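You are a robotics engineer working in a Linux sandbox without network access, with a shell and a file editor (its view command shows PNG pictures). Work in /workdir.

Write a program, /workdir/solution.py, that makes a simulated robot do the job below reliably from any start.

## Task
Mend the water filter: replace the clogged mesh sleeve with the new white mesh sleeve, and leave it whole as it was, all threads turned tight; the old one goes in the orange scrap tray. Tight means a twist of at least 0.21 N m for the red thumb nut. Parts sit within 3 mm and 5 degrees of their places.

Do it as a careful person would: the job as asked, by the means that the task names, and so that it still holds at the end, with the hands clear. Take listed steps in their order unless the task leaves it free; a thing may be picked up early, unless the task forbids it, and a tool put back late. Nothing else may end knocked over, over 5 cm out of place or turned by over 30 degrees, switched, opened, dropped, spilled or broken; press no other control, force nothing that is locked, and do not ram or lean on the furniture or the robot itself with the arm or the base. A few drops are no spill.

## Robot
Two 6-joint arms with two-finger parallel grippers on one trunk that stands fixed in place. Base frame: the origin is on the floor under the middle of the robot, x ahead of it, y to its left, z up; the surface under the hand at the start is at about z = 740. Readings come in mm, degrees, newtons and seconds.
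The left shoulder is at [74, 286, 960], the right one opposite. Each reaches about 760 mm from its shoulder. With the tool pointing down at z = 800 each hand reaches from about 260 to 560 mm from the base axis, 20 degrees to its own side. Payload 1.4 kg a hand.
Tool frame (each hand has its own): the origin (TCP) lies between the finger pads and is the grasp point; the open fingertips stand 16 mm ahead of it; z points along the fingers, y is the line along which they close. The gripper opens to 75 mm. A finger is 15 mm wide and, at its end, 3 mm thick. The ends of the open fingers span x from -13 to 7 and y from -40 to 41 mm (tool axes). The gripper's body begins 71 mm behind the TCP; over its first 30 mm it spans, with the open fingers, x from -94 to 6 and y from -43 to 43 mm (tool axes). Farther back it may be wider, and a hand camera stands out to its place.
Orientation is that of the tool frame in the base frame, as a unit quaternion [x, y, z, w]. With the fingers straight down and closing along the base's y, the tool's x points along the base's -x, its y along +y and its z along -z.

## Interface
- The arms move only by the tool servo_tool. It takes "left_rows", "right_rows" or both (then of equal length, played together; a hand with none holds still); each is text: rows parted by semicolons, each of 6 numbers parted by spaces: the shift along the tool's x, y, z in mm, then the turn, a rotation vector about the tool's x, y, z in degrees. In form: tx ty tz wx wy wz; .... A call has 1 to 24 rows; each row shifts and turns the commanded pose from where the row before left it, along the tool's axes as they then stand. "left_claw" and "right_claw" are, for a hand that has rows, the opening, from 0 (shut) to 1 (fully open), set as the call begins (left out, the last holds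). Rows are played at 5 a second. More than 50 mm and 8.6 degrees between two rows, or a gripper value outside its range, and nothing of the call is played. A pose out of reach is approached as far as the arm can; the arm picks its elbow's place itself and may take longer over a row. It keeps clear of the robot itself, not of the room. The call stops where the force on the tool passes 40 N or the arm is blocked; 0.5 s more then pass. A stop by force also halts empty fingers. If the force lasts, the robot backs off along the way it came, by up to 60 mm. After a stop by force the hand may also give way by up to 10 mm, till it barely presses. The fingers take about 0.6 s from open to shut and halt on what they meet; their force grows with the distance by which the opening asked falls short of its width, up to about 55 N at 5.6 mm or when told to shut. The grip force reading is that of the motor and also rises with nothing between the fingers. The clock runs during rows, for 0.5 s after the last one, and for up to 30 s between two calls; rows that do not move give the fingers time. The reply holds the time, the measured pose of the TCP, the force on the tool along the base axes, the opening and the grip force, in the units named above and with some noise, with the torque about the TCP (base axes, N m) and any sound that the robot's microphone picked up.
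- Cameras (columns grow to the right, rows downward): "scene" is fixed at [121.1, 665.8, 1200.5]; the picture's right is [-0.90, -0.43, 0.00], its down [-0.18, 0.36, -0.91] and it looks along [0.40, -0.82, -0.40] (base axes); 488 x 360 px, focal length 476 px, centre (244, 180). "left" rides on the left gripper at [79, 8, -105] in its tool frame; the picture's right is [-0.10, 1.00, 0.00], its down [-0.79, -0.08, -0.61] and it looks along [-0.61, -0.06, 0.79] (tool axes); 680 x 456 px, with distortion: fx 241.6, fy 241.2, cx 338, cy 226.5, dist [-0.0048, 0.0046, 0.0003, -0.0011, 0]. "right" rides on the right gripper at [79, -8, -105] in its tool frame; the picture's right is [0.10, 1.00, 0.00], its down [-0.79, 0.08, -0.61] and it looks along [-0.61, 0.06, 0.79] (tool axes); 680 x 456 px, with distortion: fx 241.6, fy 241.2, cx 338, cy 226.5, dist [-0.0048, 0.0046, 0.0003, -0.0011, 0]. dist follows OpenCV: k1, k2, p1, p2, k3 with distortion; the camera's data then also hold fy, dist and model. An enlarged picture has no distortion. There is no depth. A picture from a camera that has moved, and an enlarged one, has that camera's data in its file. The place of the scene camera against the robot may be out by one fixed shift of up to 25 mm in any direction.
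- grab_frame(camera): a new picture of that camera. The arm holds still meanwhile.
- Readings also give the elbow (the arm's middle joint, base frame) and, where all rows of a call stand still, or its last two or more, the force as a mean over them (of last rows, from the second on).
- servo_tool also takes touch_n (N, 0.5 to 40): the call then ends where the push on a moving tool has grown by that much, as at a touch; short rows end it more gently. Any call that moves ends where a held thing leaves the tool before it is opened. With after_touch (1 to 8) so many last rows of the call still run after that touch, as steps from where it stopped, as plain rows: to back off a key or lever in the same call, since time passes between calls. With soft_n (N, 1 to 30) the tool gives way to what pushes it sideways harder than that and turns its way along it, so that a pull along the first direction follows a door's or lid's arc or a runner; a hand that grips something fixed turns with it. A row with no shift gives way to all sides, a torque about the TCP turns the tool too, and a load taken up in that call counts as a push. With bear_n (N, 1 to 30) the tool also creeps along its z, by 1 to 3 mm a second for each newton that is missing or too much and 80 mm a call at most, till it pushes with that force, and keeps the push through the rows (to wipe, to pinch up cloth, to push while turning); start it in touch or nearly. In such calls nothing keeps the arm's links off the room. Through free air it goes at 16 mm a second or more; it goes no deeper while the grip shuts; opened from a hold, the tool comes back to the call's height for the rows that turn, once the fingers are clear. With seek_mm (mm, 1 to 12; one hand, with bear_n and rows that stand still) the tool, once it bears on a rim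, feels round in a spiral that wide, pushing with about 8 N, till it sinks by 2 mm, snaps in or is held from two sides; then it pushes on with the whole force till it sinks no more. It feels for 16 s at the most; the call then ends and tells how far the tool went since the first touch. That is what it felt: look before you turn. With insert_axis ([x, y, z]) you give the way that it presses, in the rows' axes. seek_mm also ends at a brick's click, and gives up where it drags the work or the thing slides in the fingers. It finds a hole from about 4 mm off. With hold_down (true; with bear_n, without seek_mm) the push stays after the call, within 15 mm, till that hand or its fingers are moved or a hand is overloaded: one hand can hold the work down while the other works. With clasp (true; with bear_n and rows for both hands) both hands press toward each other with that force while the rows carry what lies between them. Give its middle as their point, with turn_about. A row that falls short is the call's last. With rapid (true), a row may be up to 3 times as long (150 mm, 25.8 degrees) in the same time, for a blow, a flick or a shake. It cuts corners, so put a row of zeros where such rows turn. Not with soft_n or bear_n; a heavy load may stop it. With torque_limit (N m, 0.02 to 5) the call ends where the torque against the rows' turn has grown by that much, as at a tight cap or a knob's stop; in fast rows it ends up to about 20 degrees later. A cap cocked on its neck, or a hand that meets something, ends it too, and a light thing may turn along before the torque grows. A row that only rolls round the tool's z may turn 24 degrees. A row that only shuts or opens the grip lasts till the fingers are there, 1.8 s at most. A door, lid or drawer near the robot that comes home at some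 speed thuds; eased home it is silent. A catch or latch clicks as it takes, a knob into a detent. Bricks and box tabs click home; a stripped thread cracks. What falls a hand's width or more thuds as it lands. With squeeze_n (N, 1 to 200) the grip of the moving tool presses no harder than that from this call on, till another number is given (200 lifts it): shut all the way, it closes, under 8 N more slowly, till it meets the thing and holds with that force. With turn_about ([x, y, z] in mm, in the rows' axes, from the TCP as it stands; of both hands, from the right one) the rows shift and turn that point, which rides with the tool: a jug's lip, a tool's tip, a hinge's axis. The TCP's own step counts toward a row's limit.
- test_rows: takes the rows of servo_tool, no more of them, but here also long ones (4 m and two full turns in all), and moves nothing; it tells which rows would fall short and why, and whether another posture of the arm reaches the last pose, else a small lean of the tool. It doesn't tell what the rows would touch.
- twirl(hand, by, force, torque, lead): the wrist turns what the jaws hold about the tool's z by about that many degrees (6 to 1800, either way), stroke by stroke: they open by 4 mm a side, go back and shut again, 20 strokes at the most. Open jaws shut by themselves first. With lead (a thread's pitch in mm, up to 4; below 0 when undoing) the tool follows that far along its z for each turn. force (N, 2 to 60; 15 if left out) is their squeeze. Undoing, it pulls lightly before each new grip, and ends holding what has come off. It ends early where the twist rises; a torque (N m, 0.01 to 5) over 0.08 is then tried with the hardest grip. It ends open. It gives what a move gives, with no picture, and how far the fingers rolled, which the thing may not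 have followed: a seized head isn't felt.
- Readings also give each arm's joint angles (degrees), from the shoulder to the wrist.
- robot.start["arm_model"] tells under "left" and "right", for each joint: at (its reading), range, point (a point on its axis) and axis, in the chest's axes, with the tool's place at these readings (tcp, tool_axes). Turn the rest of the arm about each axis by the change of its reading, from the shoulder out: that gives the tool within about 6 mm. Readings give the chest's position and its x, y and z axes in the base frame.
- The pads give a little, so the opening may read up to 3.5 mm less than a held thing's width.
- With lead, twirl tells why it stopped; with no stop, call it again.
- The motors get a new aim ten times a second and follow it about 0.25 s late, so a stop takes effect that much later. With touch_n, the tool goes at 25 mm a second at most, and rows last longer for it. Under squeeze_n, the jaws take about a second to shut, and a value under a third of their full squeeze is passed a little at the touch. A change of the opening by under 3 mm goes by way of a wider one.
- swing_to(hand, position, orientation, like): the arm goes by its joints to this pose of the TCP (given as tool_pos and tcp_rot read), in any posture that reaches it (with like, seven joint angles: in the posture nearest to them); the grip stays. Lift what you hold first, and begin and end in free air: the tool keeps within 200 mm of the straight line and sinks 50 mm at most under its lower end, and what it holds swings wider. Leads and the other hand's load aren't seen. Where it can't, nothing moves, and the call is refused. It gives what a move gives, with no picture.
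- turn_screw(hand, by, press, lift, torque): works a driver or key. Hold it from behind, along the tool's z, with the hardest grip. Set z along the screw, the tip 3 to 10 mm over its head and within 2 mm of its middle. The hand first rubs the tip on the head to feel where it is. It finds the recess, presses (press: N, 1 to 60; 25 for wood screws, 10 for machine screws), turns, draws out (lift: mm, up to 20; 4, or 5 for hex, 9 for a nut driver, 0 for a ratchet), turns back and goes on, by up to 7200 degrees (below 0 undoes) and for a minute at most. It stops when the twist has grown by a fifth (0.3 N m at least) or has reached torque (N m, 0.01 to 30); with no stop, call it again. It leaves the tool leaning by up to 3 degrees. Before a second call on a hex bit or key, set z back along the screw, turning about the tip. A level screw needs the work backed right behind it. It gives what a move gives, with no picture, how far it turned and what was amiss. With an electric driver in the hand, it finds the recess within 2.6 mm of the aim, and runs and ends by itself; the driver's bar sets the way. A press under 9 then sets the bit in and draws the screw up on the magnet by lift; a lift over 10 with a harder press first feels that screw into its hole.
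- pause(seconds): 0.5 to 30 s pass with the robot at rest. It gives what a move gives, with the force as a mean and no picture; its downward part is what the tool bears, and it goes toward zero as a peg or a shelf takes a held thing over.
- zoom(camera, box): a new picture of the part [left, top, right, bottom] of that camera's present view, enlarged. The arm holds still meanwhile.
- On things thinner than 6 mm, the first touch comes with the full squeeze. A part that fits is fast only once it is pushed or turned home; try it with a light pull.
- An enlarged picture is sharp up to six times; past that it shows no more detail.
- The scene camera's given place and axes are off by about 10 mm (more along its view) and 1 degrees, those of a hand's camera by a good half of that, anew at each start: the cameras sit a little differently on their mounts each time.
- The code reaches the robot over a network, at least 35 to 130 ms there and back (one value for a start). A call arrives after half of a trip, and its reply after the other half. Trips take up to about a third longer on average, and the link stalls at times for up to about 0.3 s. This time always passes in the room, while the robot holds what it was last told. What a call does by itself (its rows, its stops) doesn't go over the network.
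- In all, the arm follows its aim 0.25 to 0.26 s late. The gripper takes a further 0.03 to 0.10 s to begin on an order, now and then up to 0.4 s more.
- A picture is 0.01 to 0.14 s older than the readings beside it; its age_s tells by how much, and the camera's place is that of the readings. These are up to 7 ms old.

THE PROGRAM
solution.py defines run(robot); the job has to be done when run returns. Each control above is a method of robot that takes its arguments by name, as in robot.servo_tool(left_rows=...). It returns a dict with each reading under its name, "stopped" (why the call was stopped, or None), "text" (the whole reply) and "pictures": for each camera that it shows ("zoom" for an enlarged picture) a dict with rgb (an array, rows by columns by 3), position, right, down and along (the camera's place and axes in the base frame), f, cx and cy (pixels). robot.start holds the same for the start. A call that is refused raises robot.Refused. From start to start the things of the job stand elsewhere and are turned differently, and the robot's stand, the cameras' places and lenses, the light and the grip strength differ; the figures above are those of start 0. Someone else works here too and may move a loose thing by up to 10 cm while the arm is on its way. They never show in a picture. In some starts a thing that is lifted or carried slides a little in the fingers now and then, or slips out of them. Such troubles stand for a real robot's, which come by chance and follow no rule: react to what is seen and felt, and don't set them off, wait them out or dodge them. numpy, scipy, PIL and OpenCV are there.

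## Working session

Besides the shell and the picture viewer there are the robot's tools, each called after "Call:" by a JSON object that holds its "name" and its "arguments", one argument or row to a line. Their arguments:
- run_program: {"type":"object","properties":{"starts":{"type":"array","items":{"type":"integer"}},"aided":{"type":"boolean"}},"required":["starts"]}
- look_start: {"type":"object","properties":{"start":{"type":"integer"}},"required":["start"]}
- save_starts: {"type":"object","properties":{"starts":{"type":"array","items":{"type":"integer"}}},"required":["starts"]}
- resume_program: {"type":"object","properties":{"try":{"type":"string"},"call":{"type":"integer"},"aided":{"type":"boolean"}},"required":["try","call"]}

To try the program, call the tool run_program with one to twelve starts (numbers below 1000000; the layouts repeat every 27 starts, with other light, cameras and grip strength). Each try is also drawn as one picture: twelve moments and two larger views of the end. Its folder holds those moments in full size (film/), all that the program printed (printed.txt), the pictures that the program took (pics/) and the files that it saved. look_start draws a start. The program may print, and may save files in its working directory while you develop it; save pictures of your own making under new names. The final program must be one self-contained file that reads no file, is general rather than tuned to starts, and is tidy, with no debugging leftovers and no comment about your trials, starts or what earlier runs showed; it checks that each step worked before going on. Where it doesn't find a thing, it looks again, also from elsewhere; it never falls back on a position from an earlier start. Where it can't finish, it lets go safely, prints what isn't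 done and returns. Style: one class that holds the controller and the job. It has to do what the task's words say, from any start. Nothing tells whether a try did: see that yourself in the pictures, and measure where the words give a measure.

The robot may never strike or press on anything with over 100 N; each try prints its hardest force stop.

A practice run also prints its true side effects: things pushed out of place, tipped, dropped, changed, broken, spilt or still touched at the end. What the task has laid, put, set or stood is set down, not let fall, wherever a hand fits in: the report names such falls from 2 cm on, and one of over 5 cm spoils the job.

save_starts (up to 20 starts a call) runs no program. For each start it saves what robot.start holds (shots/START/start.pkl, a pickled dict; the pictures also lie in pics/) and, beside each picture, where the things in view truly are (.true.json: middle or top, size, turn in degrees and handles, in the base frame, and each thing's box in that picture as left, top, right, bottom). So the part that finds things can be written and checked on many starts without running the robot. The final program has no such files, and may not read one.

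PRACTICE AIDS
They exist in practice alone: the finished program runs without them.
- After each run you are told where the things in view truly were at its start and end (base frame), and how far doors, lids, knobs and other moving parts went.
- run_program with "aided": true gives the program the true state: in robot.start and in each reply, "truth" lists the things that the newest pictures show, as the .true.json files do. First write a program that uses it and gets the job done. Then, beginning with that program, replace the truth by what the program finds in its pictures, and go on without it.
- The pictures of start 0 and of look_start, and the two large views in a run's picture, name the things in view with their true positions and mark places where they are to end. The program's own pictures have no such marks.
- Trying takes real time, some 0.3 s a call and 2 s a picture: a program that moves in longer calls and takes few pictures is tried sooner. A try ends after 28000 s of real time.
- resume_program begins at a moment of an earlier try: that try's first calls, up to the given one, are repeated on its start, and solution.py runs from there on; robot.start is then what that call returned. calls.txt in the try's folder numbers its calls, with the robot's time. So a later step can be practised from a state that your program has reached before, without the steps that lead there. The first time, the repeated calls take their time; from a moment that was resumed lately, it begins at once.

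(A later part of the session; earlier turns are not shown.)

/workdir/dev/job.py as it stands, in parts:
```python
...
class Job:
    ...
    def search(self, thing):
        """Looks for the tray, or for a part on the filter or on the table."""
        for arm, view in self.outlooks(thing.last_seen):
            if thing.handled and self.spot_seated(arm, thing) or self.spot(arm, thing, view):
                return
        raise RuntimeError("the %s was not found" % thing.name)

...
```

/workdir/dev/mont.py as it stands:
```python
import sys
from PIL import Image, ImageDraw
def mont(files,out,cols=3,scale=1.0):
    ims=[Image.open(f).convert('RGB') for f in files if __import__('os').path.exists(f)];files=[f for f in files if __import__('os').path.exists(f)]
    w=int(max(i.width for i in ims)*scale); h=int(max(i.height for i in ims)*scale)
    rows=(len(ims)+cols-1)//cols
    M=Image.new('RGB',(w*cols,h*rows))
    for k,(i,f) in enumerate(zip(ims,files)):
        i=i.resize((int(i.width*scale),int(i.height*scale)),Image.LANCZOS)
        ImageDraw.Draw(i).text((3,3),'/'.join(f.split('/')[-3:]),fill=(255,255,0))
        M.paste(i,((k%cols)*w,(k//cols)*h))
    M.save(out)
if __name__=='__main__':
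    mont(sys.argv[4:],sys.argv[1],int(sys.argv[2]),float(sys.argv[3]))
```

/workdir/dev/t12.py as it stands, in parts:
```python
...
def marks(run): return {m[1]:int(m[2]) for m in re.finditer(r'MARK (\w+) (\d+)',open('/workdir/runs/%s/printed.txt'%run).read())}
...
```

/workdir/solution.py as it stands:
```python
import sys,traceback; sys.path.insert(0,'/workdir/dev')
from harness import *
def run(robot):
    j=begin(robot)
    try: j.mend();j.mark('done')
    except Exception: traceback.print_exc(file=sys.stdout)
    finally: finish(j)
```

Call:
{"name": "run_program", "arguments": {
  "starts": [171,172,173,174,175,176,177,178,179,180,181,182]
}}

```text
start 171: the program ran to its end; ended at 918 s after 472 calls; force stops 0; side effects: none; picture: runs/026_start171/film.png
truly, at the start (base frame, mm): 
truly, at the end (base frame, mm): 
The new sleeve is not where it should be; looking for it.
#407 wiggle right nut 16.2 6.9
The filter is mended.

start 172: the program ran to its end; ended at 921 s after 444 calls; force stops 0; side effects: none; picture: runs/026_start172/film.png
truly, at the start (base frame, mm): 
truly, at the end (base frame, mm): 
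#330 wiggle left nut 15.0 6.8
The filter is mended.

start 173: the program ran to its end; ended at 959 s after 464 calls; force stops 0; side effects: none; picture: runs/026_start173/film.png
truly, at the start (base frame, mm): 
truly, at the end (base frame, mm): 
The filter is mended.

start 174: the program ran to its end; ended at 1014 s after 524 calls; force stops 0; side effects: none; picture: runs/026_start174/film.png
truly, at the start (base frame, mm): 
truly, at the end (base frame, mm): 
#468 wiggle right nut 14.9 7.1
The filter is mended.

start 175: the program ran to its end; ended at 908 s after 447 calls; force stops 0; side effects: none; picture: runs/026_start175/film.png
truly, at the start (base frame, mm): 
truly, at the end (base frame, mm): 
The filter is mended.

start 176: the program ran to its end; ended at 992 s after 501 calls; force stops 0; side effects: none; picture: runs/026_start176/film.png
truly, at the start (base frame, mm): 
truly, at the end (base frame, mm): 
#297 ERROR the cover has swung in the fingers
#303 SLID cover [ 7.57  0.87 15.01] 0.5
  #305 STOPPED stopped in row 9 (left hand): the held thing left the tool
The cover is not where it should be; looking for it.
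#391 wiggle left nut 14.9 6.7
The filter is mended.

start 177: the program ran to its end; ended at 1035 s after 553 calls; force stops 0; side effects: none; picture: runs/026_start177/film.png
truly, at the start (base frame, mm): 
truly, at the end (base frame, mm): 
The filter is mended.

start 178: the program ran to its end; ended at 967 s after 464 calls; force stops 0; side effects: none; picture: runs/026_start178/film.png
truly, at the start (base frame, mm): 
truly, at the end (base frame, mm): 
#133 SLID left nut [-1.1   0.52  4.1 ] 0.5
#354 wiggle left nut 17.5 7.2
The filter is mended.

start 179: the program ran to its end; ended at 983 s after 500 calls; force stops 0; side effects: none; picture: runs/026_start179/film.png
truly, at the start (base frame, mm): 
truly, at the end (base frame, mm): 
#280 strainer sits False [-1.09  2.07 -0.19] lean 0.7 yaw -0.6
The filter is mended.

start 180: the program ran to its end; ended at 937 s after 724 calls; force stops 2, the hardest at 48 N; side effects: none; picture: runs/026_start180/film.png
truly, at the start (base frame, mm): 
truly, at the end (base frame, mm): 
  #188 STOPPED stopped in row 10 (left hand): the force on the tool passed its limit at 48 N (the readings are from after the
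  #189 STOPPED stopped in row 8 (left hand): the force on the tool passed its limit at 42 N (the readings are from after the 
The strainer is not where it should be; looking for it.
Stopped: the strainer was not found.
Not done: take off the strainer, scrap the old sleeve, put in the new sleeve, put in the strainer, put in the cover, tighten the left nut, tighten the right nut.

start 181: the program ran to its end; ended at 956 s after 458 calls; force stops 0; side effects: none; picture: runs/026_start181/film.png
truly, at the start (base frame, mm): 
truly, at the end (base frame, mm): 
The filter is mended.

start 182: the program ran to its end; ended at 898 s after 458 calls; force stops 0; side effects: none; picture: runs/026_start182/film.png
truly, at the start (base frame, mm): white mesh sleeve middle [482.0, -182.0, 776.0], turned -27.0 degrees; filter cover middle [490.0, 60.0, 822.0], turned -90.0 degrees; red thumb nut middle [490.0, 130.0, 813.0], turned -90.0 degrees; red thumb nut middle [490.0, -10.0, 813.0], turned -90.0 degrees; scrap tray top [493.0, 271.0, 744.0], turned -57.0 degrees; filter body middle [490.0, 60.0, 781.0], turned -90.0 degrees; orange scrap tray middle [493.0, 271.0, 755.0], turned -57.0 degrees; hold-down bar middle [480.0, 445.0, 748.0], turned 2.0 degrees
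truly, at the end (base frame, mm): 
#402 wiggle right nut 14.6 6.8
The filter is mended.
```

```bash
cd /workdir; cp dev/good_023.py solution.py; cat runs/026_start180/marks.txt; cat dev/lg2.py; python3 dev/lg2.py 026_start180 168 200 | cut -c1-260; awk '$1>=168 && $1<=192' runs/026_start180/fits.txt; ls runs/026_start180/view_1[6-9]*.png
```

```text
MARK cal 39 t 71.0
MARK s0 39 t 71.0
#39 right nut right 15 -74 146 5
MARK s1 94 t 209.2
#94 left nut left 15 -149 71 3
MARK s2 148 t 343.8
#148 pick cover left 2.16 15 [-13. -73.] [390. -32. 795.]
MARK s3 171 t 383.9
#171 pick strainer left 2.20 15 [-45.] [391. -32. 798.]
MARK lost196 196 t 440.2
MARK done 724 t 936.6
import pickle,sys,numpy as np
run,a,b=sys.argv[1],int(sys.argv[2]),int(sys.argv[3]);fits={}
for l in open('/workdir/runs/%s/fits.txt'%run):
    n=int(l.split()[0]);import re;sh=float(re.search(r' ([\d.]+) lean',l)[1])
    if n not in fits or sh>fits[n][0]+.02: fits[n]=(sh,l.strip())
for n,name,kw,r in pickle.load(open('/workdir/runs/%s/log.pkl'%run,'rb')):
    if not a<=n<=b: continue
    if name=='zoom': print('   ',fits.get(n,(0,'%d look'%n))[1]);continue
    h=kw.get('hand') or ('left' if 'left_rows' in kw else 'right')
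    print(n,'%.1f'%r['time'],name[:5],h[0],len(kw.get(h+'_rows','').split(';')),kw.get(h+'_claw') and round(kw[h+'_claw'],2),r[h+'_tool_pos'],'F',r[h+'_force'],'op',r[h+'_opening'],r[h+'_finger_force'],(r['stopped'] or '')[:70])
168 380.8 servo l 2 None [257.2, 62.2, 779.3] F [0.1, 1.1, -0.2] op 57.7 56.6 
169 382.0 servo l 2 1.0 [257.5, 62.0, 779.3] F [0.1, -0.8, 0.0] op 74.7 0.0 
170 383.9 servo l 6 None [260.6, 59.5, 823.4] F [-0.5, -0.7, -1.2] op 74.7 0.1 
    171 cover 1.00 lean 0.4 d [-0.1 -1.4 -0.8] at [252.1  61.6 739.5] yaw -58.4
172 386.4 servo l 3 None [260.6, 60.3, 864.0] F [-0.8, 0.2, -2.4] op 74.7 0.1 
173 389.4 servo l 12 0.91 [391.0, -33.7, 890.1] F [-3.6, 3.6, -1.1] op 68.7 0.1 
174 390.2 swing l 1 None [391.1, -33.7, 890.3] F [-2.9, 1.9, -0.4] op 68.7 0.1 
    175 filter 0.82 lean 0.2 d [-0.4 -0.2  0.3] at [390.3 -32.  740.8] yaw 1.8
176 392.5 servo l 7 None [390.3, -33.0, 863.9] F [-0.7, 1.6, -0.6] op 68.7 0.3 
    177 filter 0.86 lean 0.3 d [-0.6 -0.6 -0.2] at [389.9 -32.3 740.5] yaw 1.8
178 394.4 servo l 5 None [390.7, -33.8, 848.2] F [0.4, -0.6, 0.3] op 68.7 0.0 
179 396.1 servo l 4 0.0 [389.8, -33.0, 844.4] F [-0.5, 0.3, 1.8] op 43.4 56.4 
180 399.3 servo l 13 None [390.7, -31.9, 891.5] F [0.2, 1.2, -1.4] op 43.4 56.9 
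    181 strainer* 0.86 lean 1.5 d [-1.3  0.3  0.6] at [389.7 -30.9 846.1] yaw 1.9
182 422.2 servo l 1 None [390.3, -31.3, 901.8] F [-3.0, 1.2, -2.1] op 43.4 57.1 
183 425.9 servo l 15 None [247.0, 214.3, 905.1] F [1.3, -0.6, 0.5] op 43.4 57.2 
184 426.7 swing l 1 None [247.0, 214.3, 905.0] F [1.4, -1.6, -0.5] op 43.4 56.8 
185 428.1 servo l 4 None [245.6, 214.5, 861.8] F [0.8, -1.4, 1.1] op 43.4 56.9 
    186 strainer* 0.84 lean 0.5 d [-0.1  0.1  0.2] at [237.6 211.3 816.4] yaw -39.9
    187 look
188 433.4 servo l 12 None [237.8, 216.0, 827.1] F [-1.1, 0.8, 6.5] op 43.4 57.2 stopped in row 10 (left hand): the force on the tool passed its limit 
189 435.6 servo l 20 None [230.4, 219.1, 828.2] F [-0.7, 1.3, 2.8] op 43.4 57.0 stopped in row 8 (left hand): the force on the tool passed its limit a
190 436.7 servo l 2 None [231.2, 218.8, 828.2] F [-2.3, 1.9, 12.3] op 43.4 57.3 
191 438.3 servo l 2 0.81 [230.1, 219.4, 828.5] F [0.0, 1.2, 1.2] op 59.9 0.0 
192 440.2 servo l 6 None [237.5, 217.5, 869.8] F [-0.4, -0.9, -2.5] op 59.9 0.0 
    193 strainer 0.69 lean 0.4 d [-1.3  4.7  5.1] at [218.5 218.  779.6] yaw -38.3
    194 strainer 0.35 lean 0.1 d [-2.3  0.6 -2.5] at [216.1 218.5 737.5] yaw -38.3
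    195 strainer 0.71 lean 0.3 d [-1.6  0.5 -2.6] at [218.5 218.3 779.8] yaw -38.3
    196 strainer 0.30 lean 0.1 d [-2.6  1.4 -1.5] at [215.9 219.7 738.5] yaw -38.3
197 443.1 servo l 2 1.0 [238.4, 216.8, 872.0] F [-0.7, 0.5, -0.1] op 75.1 0.0 
198 444.8 servo l 5 None [235.8, 218.2, 910.5] F [-0.1, -1.4, -1.4] op 75.1 0.0 
199 445.7 swing l 1 None [232.2, 220.2, 916.0] F [-0.5, -0.7, -2.0] op 75.1 0.0 
200 447.1 servo l 2 None [230.4, 221.1, 933.5] F [-0.1, 0.5, -1.1] op 75.1 0.2 
171 cover 1.00 lean 0.4 d [-0.1 -1.4 -0.8] at [252.1  61.6 739.5] yaw -58.4
171 cover 1.00 lean 0.4 d [-1.3  2.8  7. ] at [252.1  61.6 739.5] yaw -58.4
171 cover 1.00 lean 0.4 d [ 1.  -5.7 -8.7] at [252.1  61.6 739.5] yaw -58.4
175 filter 0.82 lean 0.2 d [-0.4 -0.2  0.3] at [390.3 -32.  740.8] yaw 1.8
177 filter 0.86 lean 0.3 d [-0.6 -0.6 -0.2] at [389.9 -32.3 740.5] yaw 1.8
181 strainer* 0.86 lean 1.5 d [-1.3  0.3  0.6] at [389.7 -30.9 846.1] yaw 1.9
181 strainer* 0.86 lean 1.4 d [-3.1  2.1  4. ] at [389.8 -31.1 846. ] yaw 1.8
181 strainer* 0.87 lean 1.6 d [ 0.4 -1.5 -2.9] at [389.5 -30.8 846.2] yaw 1.9
186 strainer* 0.84 lean 0.5 d [-0.1  0.1  0.2] at [237.6 211.3 816.4] yaw -39.9
186 strainer* 0.82 lean 0.4 d [-0.   2.7  3.6] at [237.7 211.1 816.3] yaw -39.9
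186 strainer* 0.83 lean 0.5 d [ 0.  -2.5 -3.2] at [237.6 211.5 816.6] yaw -39.9
runs/026_start180/view_164.png
runs/026_start180/view_165.png
runs/026_start180/view_171.png
runs/026_start180/view_175.png
runs/026_start180/view_177.png
runs/026_start180/view_181.png
runs/026_start180/view_186.png
runs/026_start180/view_187.png
runs/026_start180/view_193.png
runs/026_start180/view_194.png
runs/026_start180/view_195.png
runs/026_start180/view_196.png
```

View /workdir/runs/026_start180/film.png

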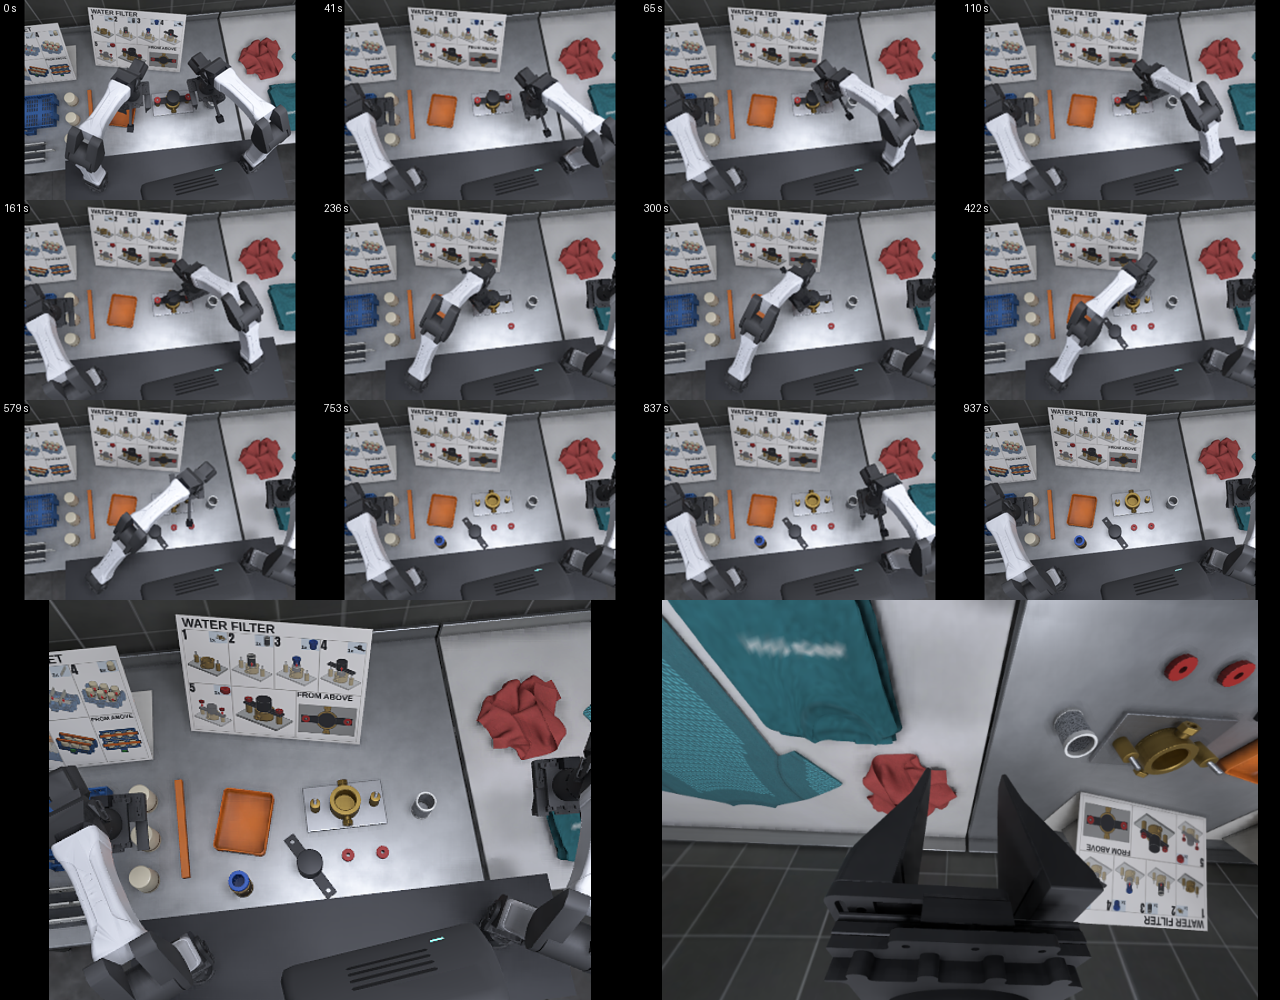

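```bash
cd /workdir; r=runs/026_start180; python3 dev/mont.py dev/m.png 3 0.85 $r/view_177.png $r/view_181.png $r/view_186.png $r/view_187.png $r/view_193.png; cat > dev/t21.py <<'E'
import re,glob,pickle,numpy as np,sys
for f in sorted(glob.glob('/workdir/runs/%s*/marks.txt'%sys.argv[1])):
    d=f[:-9];log=pickle.load(open(d+'log.pkl','rb'));m=re.search(r'#(\d+) pick strainer (\w+) \S+ (\S+)',open(f).read())
    if not m: continue
    n,h=int(m[1]),m[2]
    k=next(i for i,l in enumerate(log) if l[0]>n and l[2].get(h+'_claw')==0)
    a,b,c=log[k-1][3],log[k][3],log[k+1][3]
    fit=[l for l in open(d+'fits.txt') if 'strainer*' in l][0]
    print(d[14:-1],h[0],m[3],'dz at grip %.1f'%(b[h+'_tool_pos'][2]-a[h+'_tool_pos'][2]),'op',b[h+'_opening'],c[h+'_opening'],re.search(r'd \[.*?\]',fit)[0])
E
python3 dev/t21.py '02[256]'
```

```text
022_start135 r 15 dz at grip -1.8 op 43.6 43.6 d [ 0.2  0.6 -0.6]
022_start136 l 15 dz at grip -1.1 op 43.9 43.9 d [ 0.4 -0.3 -0.6]
022_start137 r 15 dz at grip 0.0 op 43.1 43.1 d [ 0.5 -0.5 -0.7]
022_start138 l 15 dz at grip -2.2 op 43.0 43.0 d [ 0.5  0.2 -0.2]
022_start139 l 15 dz at grip -0.8 op 43.3 43.3 d [-0.8 -0.1 -0.1]
022_start140 r 15 dz at grip -0.2 op 43.7 43.7 d [-0.   0.6 -0.6]
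022_start141 l 15 dz at grip -2.6 op 43.0 43.0 d [-0.6 -1.  -0.2]
022_start142 r 15 dz at grip -0.9 op 43.4 43.4 d [-0.1  0.7 -0.6]
022_start143 r 15 dz at grip -0.8 op 43.2 43.2 d [-0.2 -0.  -0.3]
022_start144 l 15 dz at grip -0.9 op 43.7 43.7 d [ 0.4  0.5 -0.4]
022_start145 r 15 dz at grip -0.7 op 43.3 43.3 d [ 0.2  0.6 -0.5]
022_start146 r 15 dz at grip -1.3 op 43.7 43.7 d [-0.   0.4 -0.5]
025_start159 r 15 dz at grip -0.1 op 43.0 43.0 d [ 0.4  0.4 -0.4]
025_start160 l 15 dz at grip -3.2 op 43.7 43.7 d [ 0.5 -0.3 -0.7]
025_start161 l 15 dz at grip -2.7 op 43.5 43.5 d [ 0.4  0.9 -0.3]
025_start162 r 15 dz at grip -1.9 op 43.5 43.5 d [ 0.2  0.6 -0. ]
025_start163 l 15 dz at grip -1.9 op 43.6 43.6 d [-0.   0.2 -0.4]
025_start164 r 15 dz at grip -0.7 op 43.5 43.5 d [ 0.4 -0.7 -0.3]
025_start165 l 15 dz at grip -0.4 op 43.5 43.5 d [ 0.1 -0.4 -0.4]
025_start166 l 15 dz at grip 0.2 op 43.0 43.0 d [ 0.1 -0.4 -0. ]
025_start167 r 15 dz at grip -0.8 op 43.6 43.6 d [ 0.2  0.2 -0. ]
025_start168 l 15 dz at grip -2.5 op 43.0 43.0 d [-0.6 -1.3 -0.6]
025_start169 r 15 dz at grip -0.9 op 43.6 43.6 d [ 0.1  0.5 -0.3]
025_start170 r 15 dz at grip -0.5 op 43.3 43.3 d [ 0.1 -0.5 -0.2]
026_start171 l 15 dz at grip -1.0 op 43.5 43.5 d [ 0.5 -0.1 -0.3]
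026_start172 r 15 dz at grip -1.7 op 43.6 43.6 d [ 0.6  0.7 -0.8]
026_start173 r 15 dz at grip -0.4 op 43.5 43.5 d [-0.4  1.2 -0.7]
026_start174 l 15 dz at grip -0.1 op 44.0 44.0 d [-0.  -0.5 -0.2]
026_start175 r 15 dz at grip 0.1 op 43.3 43.3 d [ 0.8 -0.4 -0.7]
026_start176 r 15 dz at grip -1.2 op 42.4 42.4 d [-0.1  1.2 -0.8]
026_start177 r 15 dz at grip -2.7 op 43.8 43.8 d [ 0.6  0.1 -0.2]
026_start178 l 15 dz at grip -0.6 op 43.6 43.6 d [ 0.2 -0.8 -0.5]
026_start179 l 15 dz at grip -0.1 op 43.8 43.8 d [ 0.1  0.4 -0.3]
026_start180 l 15 dz at grip -3.8 op 43.4 43.4 d [-1.3  0.3  0.6]
026_start181 l 15 dz at grip -2.7 op 42.8 42.8 d [ 0.  -0.1 -0.8]
026_start182 l 15 dz at grip -2.0 op 43.8 43.8 d [ 0.1 -0.5 -0. ]
```

View /workdir/dev/m.png

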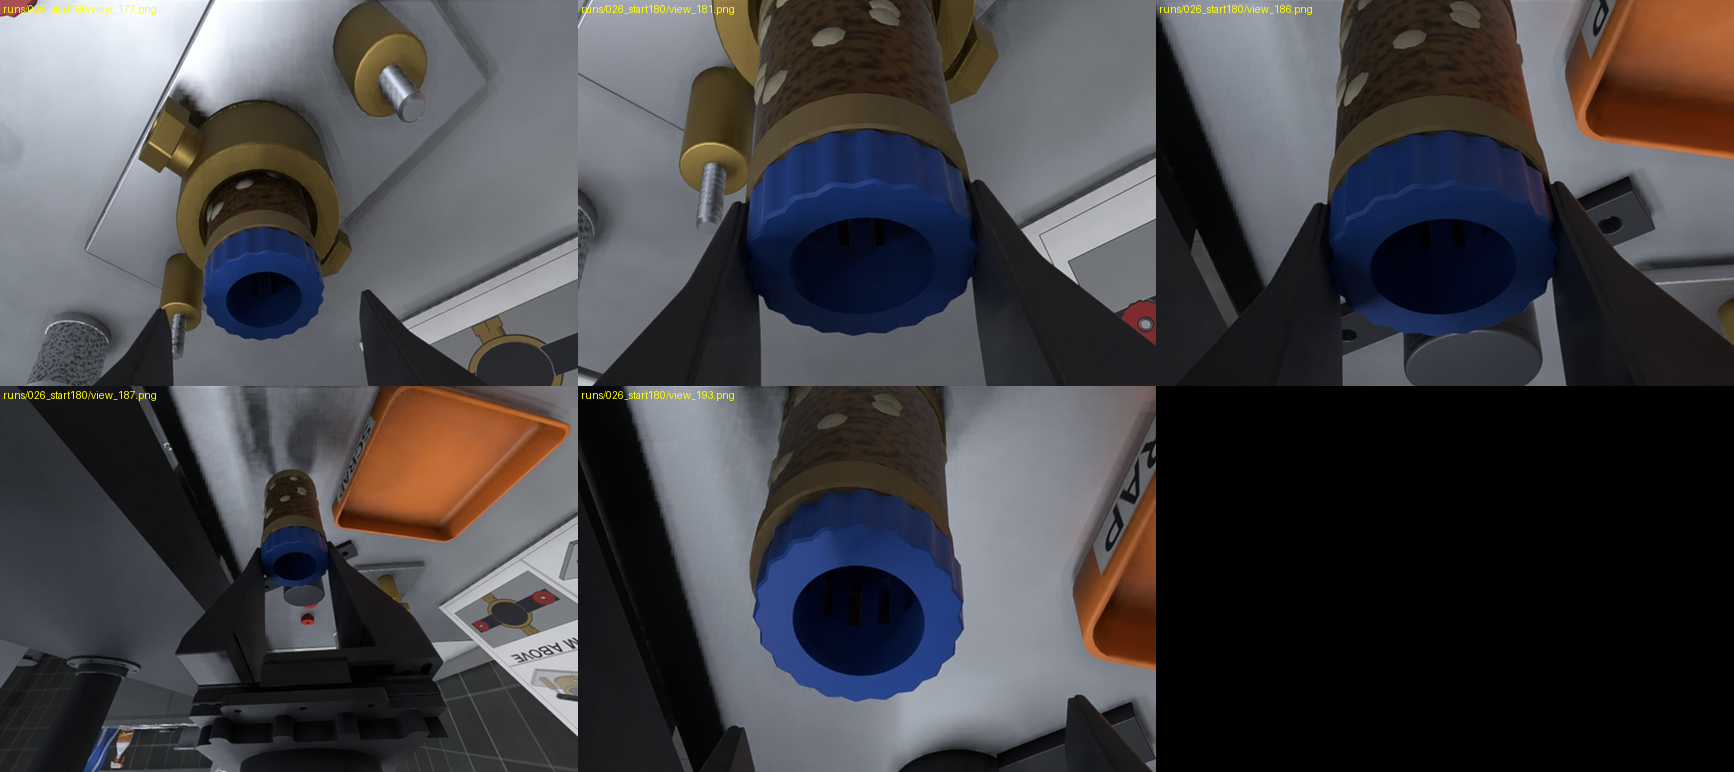

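```bash
cd /workdir; grep -E "pick cover|lost" runs/025_start159/marks.txt runs/026_start176/marks.txt runs/025_start166/marks.txt; python3 dev/lg2.py 025_start159 286 368 | cut -c1-150 | grep -v filter; echo; python3 dev/lg2.py 026_start176 284 312 | cut -c1-150| grep -v filter;echo;  python3 dev/lg2.py 025_start166 152 174 | cut -c1-150| grep -v filter; python3 dev/lg2.py 025_start166 292 304 | cut -c1-150| grep -v filter
```

```text
runs/025_start159/marks.txt:#146 pick cover left 2.25 15 [ -4. -64.] [385. -46. 795.]
runs/025_start159/marks.txt:#274 pick cover left 2.26 15 [-60.  -4.] [283. 257. 740.]
runs/025_start159/marks.txt:MARK lost279 279 t 551.1
runs/025_start159/marks.txt:#291 pick cover left 1.14 15 [-89. -34.] [238. 224. 740.]
runs/025_start159/marks.txt:MARK lost300 300 t 584.1
runs/025_start159/marks.txt:#320 pick cover left 1.20 15 [-89. -33.] [239. 223. 740.]
runs/025_start159/marks.txt:MARK lost330 330 t 626.4
runs/025_start159/marks.txt:#342 pick cover left 1.01 -25 [-59.] [236. 224. 740.]
runs/025_start159/marks.txt:#368 pick cover left 2.13 15 [87. -4.] [331. 268. 742.]
runs/026_start176/marks.txt:#150 pick cover left 2.14 15 [  13. -107.] [384.   9. 795.]
runs/026_start176/marks.txt:#279 pick cover left 2.14 15 [-107.   13.] [ 268. -120.  743.]
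runs/026_start176/marks.txt:MARK lost305 305 t 582.1
runs/026_start176/marks.txt:#323 pick cover right 2.20 15 [74. 13.] [ 270. -118.  742.]
runs/025_start166/marks.txt:#150 pick cover left 2.13 15 [  -0. -150.] [444. -10. 794.]
runs/025_start166/marks.txt:#281 pick cover left 2.12 15 [-151.   -0.] [292.  -4. 743.]
    286 cover 0.16 lean 0.7 d [2.8 0.7 0.6] at [386.6 -46.6 794.1] yaw -3.0
    287 cover 0.12 lean 0.1 d [ 2.6 -6.4 -4.3] at [252.6 -44.4 735.7] yaw -1.2
    288 cover 0.12 lean 0.0 d [3.2 3.  8.9] at [324.2  30.  748.9] yaw 86.0
    289 cover 0.14 lean 0.1 d [-14.8 -12.4  -0.3] at [ 438.9 -120.8  730.7] yaw 22.0
    290 cover 0.82 lean 0.3 d [ 1.5 -2.  -0.1] at [237.5 224.  739.9] yaw -59.0
    291 cover 0.86 lean 0.3 d [-0.1  0.1 -0.2] at [237.5 224.  739.8] yaw -58.9
292 575.5 servo l 21 1.0 [227.5, 214.0, 882.9] F [1.5, -0.4, 0.5] op 74.9 0.1 
293 576.3 swing l 1 None [227.0, 214.4, 882.5] F [1.4, -1.2, -0.1] op 74.9 0.0 
294 577.7 servo l 4 None [225.5, 214.8, 839.5] F [0.7, 0.9, 0.9] op 74.9 0.1 
    295 cover 0.85 lean 0.3 d [ 1.3 -0.3 -0.2] at [239.  223.7 739.6] yaw -58.9
    296 cover 0.86 lean 0.3 d [ 0.  -0.  -0.4] at [239.  223.7 739.6] yaw -58.9
297 580.8 servo l 7 None [227.6, 214.5, 814.5] F [0.8, -0.3, 1.6] op 74.9 0.0 
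    298 cover 0.88 lean 0.4 d [0.  0.7 0.3] at [239.3 224.4 739.9] yaw -58.9
299 582.1 servo l 8 None [227.5, 214.5, 814.5] F [-0.3, -0.4, 1.0] op 74.9 0.2 
300 584.1 servo l 4 0.0 [226.4, 215.0, 813.2] F [0.7, -0.5, 0.7] op 0.2 41.9 
301 585.2 servo l 2 0.22 [226.4, 215.2, 813.2] F [-0.8, -0.3, 0.6] op 16.0 0.1 
302 586.9 servo l 4 None [227.1, 214.9, 854.7] F [0.0, 0.2, -1.8] op 16.0 0.1 
303 587.6 swing l 1 None [228.2, 213.8, 856.8] F [0.5, 0.2, -0.7] op 16.0 0.0 
304 592.5 servo l 21 None [235.4, 218.9, 953.6] F [-0.8, 0.4, -0.7] op 16.0 0.1 
305 593.3 swing l 1 None [235.5, 218.9, 953.7] F [-1.1, 0.4, -0.8] op 16.0 0.1 
    306 look
    308 cover 0.14 lean 1.3 d [ 2.9 -0.   0.9] at [386.2 -47.1 794.5] yaw -3.3
    309 cover 0.12 lean 0.1 d [ 1.4 -5.  -2.1] at [251.4 -43.  737.9] yaw -1.4
    310 cover 0.16 lean 0.1 d [ 8.6 12.3  1.7] at [324.   46.7 753.4] yaw 86.6
    311 cover 0.05 lean 0.0 d [-1.5  0.3 -1.5] at [432.8 -88.5 747.6] yaw 28.2
312 600.8 servo l 2 None [235.8, 225.6, 955.9] F [1.5, -0.7, 0.4] op 16.0 0.1 
313 601.6 swing l 1 None [235.6, 225.7, 955.9] F [1.5, -1.0, -0.1] op 16.0 0.0 
    314 look
    316 cover 0.16 lean 1.1 d [3.  0.6 0.5] at [388.  -46.5 794.5] yaw -2.7
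    317 cover 0.13 lean 0.0 d [ 2.4 -3.2  5.6] at [250.4 -32.7 756.8] yaw -0.4
    318 cover 0.13 lean 0.0 d [4.1 1.4 8.9] at [326.1  28.4 748.9] yaw 86.1
    319 cover 0.79 lean 0.2 d [ 2.7 -2.8  0.2] at [238.7 223.2 740.2] yaw -58.8
    320 cover 0.86 lean 0.2 d [0.  0.  0.1] at [238.7 223.2 740.1] yaw -58.8
321 615.8 servo l 21 1.0 [228.8, 215.0, 882.9] F [1.4, -0.6, -0.2] op 74.4 0.1 
322 616.6 swing l 1 None [228.8, 215.0, 882.9] F [1.8, -1.2, 0.6] op 74.4 0.0 
323 618.0 servo l 4 None [226.7, 213.9, 839.5] F [-0.1, 0.6, 0.1] op 74.4 0.1 
    324 cover 0.84 lean 0.2 d [ 0.5  0.7 -0.6] at [239.3 224.  739.5] yaw -59.0
    325 cover 0.86 lean 0.3 d [ 0.   0.  -0.4] at [239.3 224.  739.6] yaw -59.0
326 621.0 servo l 7 None [227.4, 214.6, 813.8] F [0.0, 0.3, 0.9] op 74.4 0.0 
327 623.0 servo l 7 None [228.9, 216.5, 815.4] F [-0.4, -0.6, 0.8] op 74.4 0.0 
    328 cover 0.88 lean 0.4 d [-0.5  0.1  0.3] at [239.  224.1 739.9] yaw -58.9
329 624.6 servo l 8 None [228.3, 216.4, 811.8] F [-1.0, -0.9, 1.4] op 74.4 0.1 
330 626.4 servo l 4 0.0 [230.9, 215.2, 811.9] F [0.7, -0.5, 1.4] op 0.0 41.6 
331 627.6 servo l 2 0.21 [230.7, 215.2, 811.9] F [0.1, 0.9, 1.6] op 15.9 0.1 
332 629.0 servo l 4 None [228.4, 216.6, 851.6] F [0.4, -0.4, -1.6] op 15.9 0.1 
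333 629.8 swing l 1 None [229.9, 216.4, 854.2] F [-0.2, -0.2, -0.8] op 15.9 0.2 
334 634.7 servo l 21 None [236.9, 219.1, 954.2] F [-0.5, -0.7, -0.1] op 15.9 0.1 
335 635.5 swing l 1 None [236.9, 219.1, 954.2] F [0.3, -0.1, -1.2] op 15.9 0.1 
    336 look
    338 cover 0.18 lean 2.6 d [3.5 0.4 0.9] at [384.6 -42.7 798.2] yaw -2.5
    339 cover 0.13 lean 0.1 d [ 2.3 -4.8 -1.8] at [252.3 -42.8 738.2] yaw -1.3
    340 cover 0.16 lean 0.0 d [ 2.7 -0.5 -8.1] at [329.3  19.  720.2] yaw 91.1
    341 cover 0.70 lean 0.3 d [ 2.  -2.1 -0.1] at [236.  223.9 739.9] yaw -59.1
    342 cover 0.76 lean 0.3 d [-0.   0.  -0.2] at [236.  223.9 739.8] yaw -59.1
343 649.5 servo l 13 1.0 [222.0, 216.8, 845.6] F [0.1, 0.6, 0.9] op 74.7 0.1 
344 650.2 swing l 1 None [222.0, 216.7, 845.6] F [-0.2, 0.3, 0.6] op 74.7 0.0 
345 651.2 servo l 2 None [222.8, 216.0, 836.2] F [0.2, 0.2, 1.4] op 74.7 0.1 
    346 cover 0.82 lean 0.6 d [-0.4  3.1  1.2] at [235.8 227.  741. ] yaw -58.9
    347 cover 0.90 lean 0.5 d [ 0.1 -0.1  1. ] at [235.9 227.  741. ] yaw -58.8
348 654.4 servo l 7 None [222.5, 218.8, 812.3] F [-0.1, -0.1, 0.3] op 74.7 0.0 
    349 cover 0.81 lean 0.5 d [-0.1  0.6  0.2] at [236.  227.4 741.2] yaw -58.9
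    350 cover 0.80 lean 0.5 d [ 0.  -0.   1.2] at [236.1 227.3 741.2] yaw -58.9
351 657.6 servo l 8 None [222.4, 219.8, 777.3] F [0.4, -1.1, 0.4] op 74.7 0.1 
352 659.2 servo l 4 0.0 [222.4, 220.5, 776.6] F [-1.8, -0.3, 2.2] op 58.4 53.8 
353 660.8 servo l 5 None [225.5, 218.1, 791.7] F [-0.1, 0.6, -2.2] op 58.4 54.4 
    354 cover* 0.82 lean 0.3 d [-0.6 -0.   0. ] at [239.2 224.2 756.2] yaw -58.8
355 693.7 servo l 11 None [225.4, 217.6, 963.9] F [-0.8, 0.7, -2.9] op 58.3 53.6 
356 699.2 servo l 24 None [305.2, 264.4, 964.3] F [1.0, -0.1, -1.1] op 58.3 53.3 
357 700.6 servo l 4 None [310.8, 270.4, 966.4] F [-0.6, -0.4, -0.4] op 58.3 54.2 
358 701.4 swing l 1 None [310.8, 270.5, 966.4] F [1.1, -0.1, -0.4] op 58.3 54.0 
359 703.6 servo l 8 None [311.2, 271.2, 854.5] F [0.9, -0.2, -0.3] op 58.3 54.3 
    360 cover* 0.36 lean 3.6 d [-2.8 -2.2 -5.3] at [326.5 270.2 805.5] yaw 85.9
    361 cover* 1.00 lean 4.2 d [-2.7 10.6  0.6] at [325.9 270.2 805.6] yaw 77.3
    362 look
363 711.0 servo l 11 None [308.8, 271.9, 793.9] F [0.3, 0.3, 0.0] op 58.3 54.1 
364 712.8 servo l 6 None [312.7, 269.8, 790.7] F [0.5, 0.8, 6.7] op 58.5 52.9 
365 713.8 servo l 2 None [312.5, 269.8, 791.6] F [2.8, 0.9, -2.4] op 58.5 53.1 
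366 715.0 servo l 2 1.0 [312.0, 269.6, 791.5] F [0.1, -0.7, -0.8] op 75.0 0.1 
367 716.8 servo l 6 None [313.3, 270.9, 837.0] F [0.1, -1.1, -1.0] op 75.0 0.0 
    368 cover 0.86 lean 0.4 d [-0.1  0.4 -0.4] at [330.6 267.5 742. ] yaw 87.0

    284 cover 0.99 lean 0.5 d [-0.5 -0.4 -0.7] at [ 267.6 -120.1  742.1] yaw -121.6
285 544.6 servo l 7 None [278.3, -121.2, 816.4] F [0.5, -0.4, 0.6] op 74.6 0.0 
    286 cover 0.98 lean 0.4 d [-0.2  0.3 -0.1] at [ 267.6 -119.5  742.1] yaw -121.6
287 547.3 servo l 8 None [278.1, -122.0, 782.2] F [1.4, -1.9, 0.5] op 74.6 0.1 
288 548.9 servo l 4 0.0 [278.0, -120.5, 779.0] F [1.0, -0.9, 1.7] op 57.5 59.1 
289 550.5 servo l 5 None [277.7, -119.7, 793.9] F [1.2, 0.1, -1.8] op 57.5 59.0 
    290 cover* 0.99 lean 0.8 d [-1.5  0.7  0.4] at [ 265.9 -117.6  757.3] yaw -121.4
291 553.8 servo l 6 None [278.1, -119.0, 893.7] F [-1.7, 2.1, -2.3] op 57.5 58.7 
292 559.2 servo l 24 None [410.2, -57.6, 925.0] F [4.2, -10.1, 1.7] op 57.5 57.6 
293 560.4 servo l 3 None [413.1, -56.5, 925.6] F [3.3, -9.6, 1.6] op 57.5 58.7 
294 561.2 swing l 1 None [413.3, -56.4, 925.6] F [2.8, -9.4, 1.1] op 57.5 58.5 
    295 cover* 0.18 lean 17.3 d [-5.   0.1 -7.3] at [400.3 -70.6 886.6] yaw -0.6
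    296 cover* 0.46 lean 20.1 d [ 0.9 -3.5 -7. ] at [397.1 -76.8 885.2] yaw -4.0
297 565.7 servo l 3 None [415.5, -54.0, 930.6] F [2.9, -9.9, 0.5] op 57.5 58.6 
298 573.0 servo l 24 None [282.6, -115.3, 892.5] F [-4.1, 6.3, -2.0] op 57.5 59.1 
299 574.2 servo l 3 None [281.5, -118.4, 892.6] F [-1.9, 2.5, -1.9] op 57.5 58.5 
300 575.0 swing l 1 None [281.6, -118.4, 892.7] F [-0.3, 2.3, -0.8] op 57.5 58.8 
301 576.3 servo l 4 None [280.5, -119.9, 850.6] F [0.9, -0.4, -0.1] op 57.5 58.4 
    302 cover* 0.05 lean 0.5 d [ 2.9 -2.9  5.1] at [ 272.  -120.7  819.1] yaw -121.0
    303 cover* 0.55 lean 0.8 d [  1.6   3.2 -16.4] at [ 270.7 -114.6  797.5] yaw -118.2
    304 look
305 582.1 servo l 10 None [277.9, -124.9, 813.9] F [-0.1, 1.0, 0.0] op 0.0 45.0 stopped in row 9 (left hand): the held thing left the tool; the comman
306 583.3 servo l 2 0.21 [277.8, -125.0, 814.0] F [0.0, -0.2, -0.6] op 16.2 0.1 
307 584.7 servo l 4 None [277.7, -125.0, 852.2] F [-0.1, 0.1, -1.0] op 16.2 0.1 
308 585.5 swing l 1 None [278.4, -124.5, 853.3] F [0.5, 0.0, -0.8] op 16.2 0.1 
309 591.0 servo l 24 None [258.7, -118.5, 958.7] F [-0.2, 3.6, -2.5] op 16.2 0.1 
310 591.8 servo l 1 None [258.8, -118.5, 959.0] F [-0.1, 0.7, -1.6] op 16.2 0.2 
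311 592.5 swing l 1 None [259.2, -119.2, 959.9] F [0.4, 2.1, -1.3] op 16.2 0.2 
    312 look

152 350.9 servo l 11 1.0 [434.8, -0.4, 899.7] F [-3.0, 1.5, -0.5] op 75.0 0.1 
153 351.7 swing l 1 None [434.9, -0.4, 899.7] F [-3.2, 2.1, -0.6] op 75.0 0.1 
155 354.1 servo l 7 None [437.5, 1.7, 876.0] F [-0.7, 0.3, 1.2] op 75.0 0.0 
157 356.7 servo l 8 None [436.6, 1.3, 838.6] F [-0.8, 1.2, 0.6] op 75.0 0.1 
158 358.5 servo l 5 0.0 [436.7, 1.4, 838.1] F [-1.7, 1.5, 1.6] op 58.3 50.8 
159 362.6 servo l 17 None [437.6, 2.4, 898.4] F [0.6, -1.2, -2.7] op 58.3 51.1 
    160 cover* 1.00 lean 0.2 d [-0.3  0.6  0.5] at [445.3  -8.8 855.7] yaw 0.6
161 366.3 servo l 1 None [436.3, 3.3, 905.6] F [-0.1, 0.2, -1.1] op 58.3 51.2 
162 371.8 servo l 24 None [301.1, 3.9, 910.3] F [2.7, -3.0, -0.8] op 57.8 49.9 
163 374.4 servo l 10 None [276.1, -7.3, 909.1] F [2.6, -1.3, -0.4] op 57.8 50.2 
164 375.3 swing l 1 None [275.5, -7.2, 909.1] F [2.6, -2.4, 0.1] op 57.8 50.3 
165 377.0 servo l 5 None [274.8, -10.7, 857.6] F [-0.9, 0.2, -0.4] op 57.8 50.3 
    166 cover* 0.32 lean 2.2 d [ 1.  -0.1 -2.6] at [284.1 -13.1 812.5] yaw -146.7
    167 cover* 0.52 lean 18.7 d [  4.3   2.9 -11.6] at [276.2 -16.6 806.3] yaw -146.7
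    168 look
169 384.3 servo l 16 None [265.5, -15.3, 815.7] F [-0.4, 0.8, 0.0] op 57.8 49.7 
170 385.2 servo l 12 None [265.3, -15.3, 815.7] F [0.2, -0.2, -0.2] op 57.8 50.0 
171 386.1 servo l 2 None [265.3, -15.3, 815.7] F [0.4, 0.4, 0.3] op 57.8 50.2 
172 387.3 servo l 2 1.0 [265.3, -15.4, 815.6] F [-0.6, 1.3, 0.9] op 75.0 0.1 
173 389.2 servo l 6 None [265.7, -15.5, 858.0] F [0.7, 0.5, -1.2] op 75.0 0.0 
    174 cover 0.09 lean 0.1 d [ 1.8 10.6 -6.5] at [283.8  -1.2 763.8] yaw -149.2
292 580.8 servo l 5 None [283.6, -5.4, 801.8] F [0.4, -0.2, -1.6] op 58.0 50.8 
    293 cover* 0.96 lean 0.3 d [-0.6 -0.   0.2] at [292.6  -7.6 759.6] yaw -151.1
294 584.7 servo l 7 None [281.3, -1.0, 909.6] F [0.4, -0.1, -2.1] op 58.2 51.4 
295 590.2 servo l 24 None [403.6, 4.5, 911.5] F [0.8, -0.8, -0.1] op 58.2 51.4 
296 593.0 servo l 11 None [439.0, -1.7, 908.5] F [-3.5, 1.7, -1.4] op 58.2 50.6 
297 593.9 swing l 1 None [439.1, -1.7, 908.6] F [-3.1, 2.0, -0.4] op 58.2 51.0 
298 594.9 servo l 2 None [439.0, 1.2, 904.4] F [0.4, -1.2, 0.2] op 58.2 51.0 
    299 cover* 0.29 lean 0.5 d [-4.4 -0.9 -4.9] at [440.5 -11.3 856.4] yaw -0.3
    300 cover* 0.99 lean 0.5 d [ -0.1  -0.  -20.5] at [444.8 -10.4 840.7] yaw -0.6
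302 600.4 servo l 7 None [436.8, 2.2, 905.7] F [0.4, 0.1, 0.8] op 58.2 51.1 
303 602.5 servo l 7 None [438.3, 1.5, 911.1] F [-0.8, -0.1, 0.0] op 58.2 51.6 
304 604.5 servo l 7 None [439.4, 1.8, 910.8] F [1.6, -1.1, -0.4] op 58.2 51.2 
```

```bash
cd /workdir; python3 - <<'E'
import pickle,glob,re,collections
def show(run,ns):
    for n,name,kw,r in pickle.load(open('/workdir/runs/%s/log.pkl'%run,'rb')):
        if n in ns: print(run,n,name,'\n   '+'\n   '.join(l for l in r['text'].split('\n') if not re.match(r'(right_|chest|time|left_(opening|finger|moment|force))',l))[:900])
show('025_start159',[299]);show('025_start166',[162,163,165,169]);show('026_start176',[292,294])
C=collections.defaultdict(list)
for f in glob.glob('/workdir/runs/02[1256]*/log.pkl'):
    for n,name,kw,r in pickle.load(open(f,'rb')):
        for l in r.get('text','').split('\n'):
            if not re.match(r'(left_|right_|chest|time)',l): C[re.sub(r'-?\d+(\.\d+)?','N',l)[:170]].append(f.split('/')[-2][4:]+':%d'%n)
for k,v in sorted(C.items(),key=lambda x:-len(x[1]))[:30]: print(len(v),k,v[:14] if len(v)<150 else '')
E
```

```text
025_start159 299 servo_tool 
   left_tool_pos: [227.5, 214.5, 814.5]
   left_tcp_rot: [0.697, 0.703, -0.094, 0.106]
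   left_joint angles: [26.1, -9.0, 0.0, 152.5, 28.2, 75.9, -62.3]
   left_elbow: [40.5, 308.9, 1219.8]
   left hand out of reach, approached as far as the arm can: row 1 (row 1: the arm would meet the robot's body; short by 8.0 mm and 0.0 degrees)
   left joints allow a turn about the tool's z of: [0.0, -170.0]
025_start166 162 servo_tool 
   left_tool_pos: [301.1, 3.9, 910.3]
   left_tcp_rot: [0.891, 0.44, -0.1, 0.05]
   left_joint angles: [51.7, 24.7, 0.0, 89.1, 62.9, 77.6, -75.4]
   left_elbow: [140.7, 199.2, 1198.5]
   left joints allow a turn about the tool's z of: [40.0, -200.0]
025_start166 163 servo_tool 
   left_tool_pos: [276.1, -7.3, 909.1]
   left_tcp_rot: [0.957, 0.254, -0.126, 0.062]
   left_joint angles: [54.3, 21.7, 0.0, 93.6, 63.2, 74.0, -95.7]
   left_elbow: [127.6, 201.0, 1204.7]
   left joints allow a turn about the tool's z of: [20.0, -220.0]
025_start166 165 servo_tool 
   left_tool_pos: [274.8, -10.7, 857.6]
   left_tcp_rot: [0.958, 0.25, -0.124, 0.064]
   left_joint angles: [54.8, 25.1, 0.0, 100.9, 52.1, 74.0, -95.7]
   left_elbow: [133.6, 190.2, 1201.7]
   left joints allow a turn about the tool's z of: [20.0, -220.0]
025_start166 169 servo_tool 
   left_tool_pos: [265.5, -15.3, 815.7]
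   left_tcp_rot: [0.971, 0.236, 0.009, 0.023]
   left_joint angles: [63.8, 29.4, 0.0, 106.6, 41.2, 90.5, -88.9]
   left_elbow: [125.0, 166.0, 1190.8]
   left hand out of reach, approached as far as the arm can: row 8 (row 8: the arm would meet the robot's body; short by 4.0 mm and 2.0 degrees)
   left joints allow a turn about the tool's z of: [20.0, -210.0]
026_start176 292 servo_tool 
   left_tool_pos: [410.2, -57.6, 925.0]
   left_tcp_rot: [-0.107, 0.975, -0.126, 0.151]
   left_joint angles: [42.7, 37.1, 0.0, 69.3, 51.2, 93.6, 54.5]
   left_elbow: [189.2, 175.2, 1171.6]
   left joints allow a turn about the tool's z of: [180.0, -60.0]
026_start176 294 swing_to 
   left_tool_pos: [413.3, -56.4, 925.6]
   left_tcp_rot: [-0.124, 0.973, -0.127, 0.151]
   left_joint angles: [42.3, 37.1, 0.0, 69.2, 51.2, 93.8, 56.1]
   left_elbow: [195.2, 179.1, 1171.5]
8929 right joints allow a turn about the tool's z of: [N, N] 
6699 left joints allow a turn about the tool's z of: [N, N] 
5575 N times; it has an f, cx and cy of its own 
177 stops so far: N, the hardest at N N 
99 stopped in row N (right hand): the torque grew by the amount asked; the commanded pose is now the measured one ['start122:443', 'start123:402', 'start123:414', 'start123:427', 'start123:439', 'start123:451', 'start123:518', 'start104:430', 'start143:430', 'start139:420', 'start169:373', 'start169:452', 'start141:424', 'start165:436']
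40 stopped in row N (left hand): the torque grew by the amount asked; the commanded pose is now the measured one ['start122:379', 'start104:367', 'start143:366', 'start139:355', 'start141:355', 'start171:370', 'start171:430', 'start171:441', 'start171:452', 'start165:370', 'start138:362', 'start160:368', 'start109:364', 'start125:380']
5 right hand out of reach, approached as far as the arm can: row N (row N: the arm can't take that pose from this posture; short by N mm and N degrees) ['start164:400', 'start172:376', 'start145:364', 'start182:450', 'start170:445']
5 left hand out of reach, approached as far as the arm can: row N (row N: the arm would meet the robot's body; short by N mm and N degrees) ['start166:169', 'start166:170', 'start166:171', 'start159:299', 'start159:329']
2 stopped in row N (left hand): the force on the tool passed its limit at N N (the readings are from after the stop); the commanded pose is now the measured one ['start180:188', 'start180:189']
2 stopped in row N (right hand): the held thing left the tool; the commanded pose is now the measured one ['start125:77', 'start113:300']
2 stopped in row N (left hand): the held thing left the tool; the commanded pose is now the measured one ['start103:150', 'start176:305']
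```

```bash
cd /workdir; r=runs/026_start176; ls $r/film; python3 dev/mont.py dev/m.png 3 0.85 $r/view_290.png $r/view_295.png $r/view_296.png $r/view_303.png $r/view_304.png $r/view_312.png; cd dev; python3 - <<'E'
from harness import *
log=pickle.load(open('/workdir/runs/026_start176/log.pkl','rb'))
for n,name,kw,r in log:
    if 289<=n<=301 and name!='zoom': print(n,name,r['left_joint angles'],r['left_force'],r['left_moment'],r['right_tool_pos'],r['right_force'],np.round(kw.get('like',0),1),np.round(kw.get('position',0)))
E
```

```text
00_0s.png
01_41s.png
02_83s.png
03_112s.png
04_164s.png
05_232s.png
06_327s.png
07_455s.png
08_624s.png
09_732s.png
10_860s.png
11_992s.png
289 servo_tool [62.0, 51.2, 0.0, 72.8, 46.2, 78.1, -43.9] [1.2, 0.1, -1.8] [-0.01, -0.02, 0.0] [295.5, -394.9, 988.8] [1.9, 0.3, 0.3] 0 0
291 servo_tool [62.0, 46.0, 0.0, 58.9, 65.3, 78.0, -44.0] [-1.7, 2.1, -2.3] [-0.04, -0.05, -0.01] [295.4, -394.9, 988.7] [1.0, -0.7, -0.1] 0 0
292 servo_tool [42.7, 37.1, 0.0, 69.3, 51.2, 93.6, 54.5] [4.2, -10.1, 1.7] [-0.46, -0.07, -0.12] [295.2, -394.7, 988.6] [0.5, -0.3, -0.1] 0 0
293 servo_tool [42.3, 37.1, 0.0, 69.2, 51.2, 93.7, 56.1] [3.3, -9.6, 1.6] [-0.5, -0.05, -0.07] [295.2, -394.8, 988.6] [1.2, -0.1, 0.8] 0 0
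294 swing_to [42.3, 37.1, 0.0, 69.2, 51.2, 93.8, 56.1] [2.8, -9.4, 1.1] [-0.47, -0.11, -0.07] [295.2, -394.8, 988.6] [1.5, -0.1, 0.8] [ 40.3  36.8   0.   71.4  63.3 100.6  53.5] [392.  12. 907.]
297 servo_tool [42.1, 36.9, 0.0, 68.5, 52.0, 94.0, 56.1] [2.9, -9.9, 0.5] [-0.55, -0.17, -0.01] [295.0, -394.8, 988.5] [1.8, -0.7, 0.4] 0 0
298 servo_tool [61.5, 47.2, 0.0, 57.0, 67.0, 79.0, -42.6] [-4.1, 6.3, -2.0] [-0.01, -0.09, 0.04] [294.9, -394.7, 988.5] [1.2, 0.5, 0.5] 0 0
299 servo_tool [61.8, 47.4, 0.0, 56.7, 67.0, 78.6, -43.9] [-1.9, 2.5, -1.9] [0.01, -0.03, 0.05] [294.8, -394.8, 988.5] [0.3, -0.2, 0.9] 0 0
300 swing_to [61.7, 47.3, 0.0, 56.7, 67.0, 78.6, -44.0] [-0.3, 2.3, -0.8] [0.0, -0.04, 0.02] [294.8, -394.8, 988.5] [1.1, -0.4, 0.4] [ 62.   47.6   0.   56.6  66.6  78.3 -44.4] [ 280. -121.  891.]
301 servo_tool [61.9, 47.9, 0.0, 65.4, 57.1, 78.5, -44.3] [0.9, -0.4, -0.1] [0.02, -0.01, 0.0] [294.8, -394.8, 988.5] [2.0, 0.1, -0.1] 0 0
```

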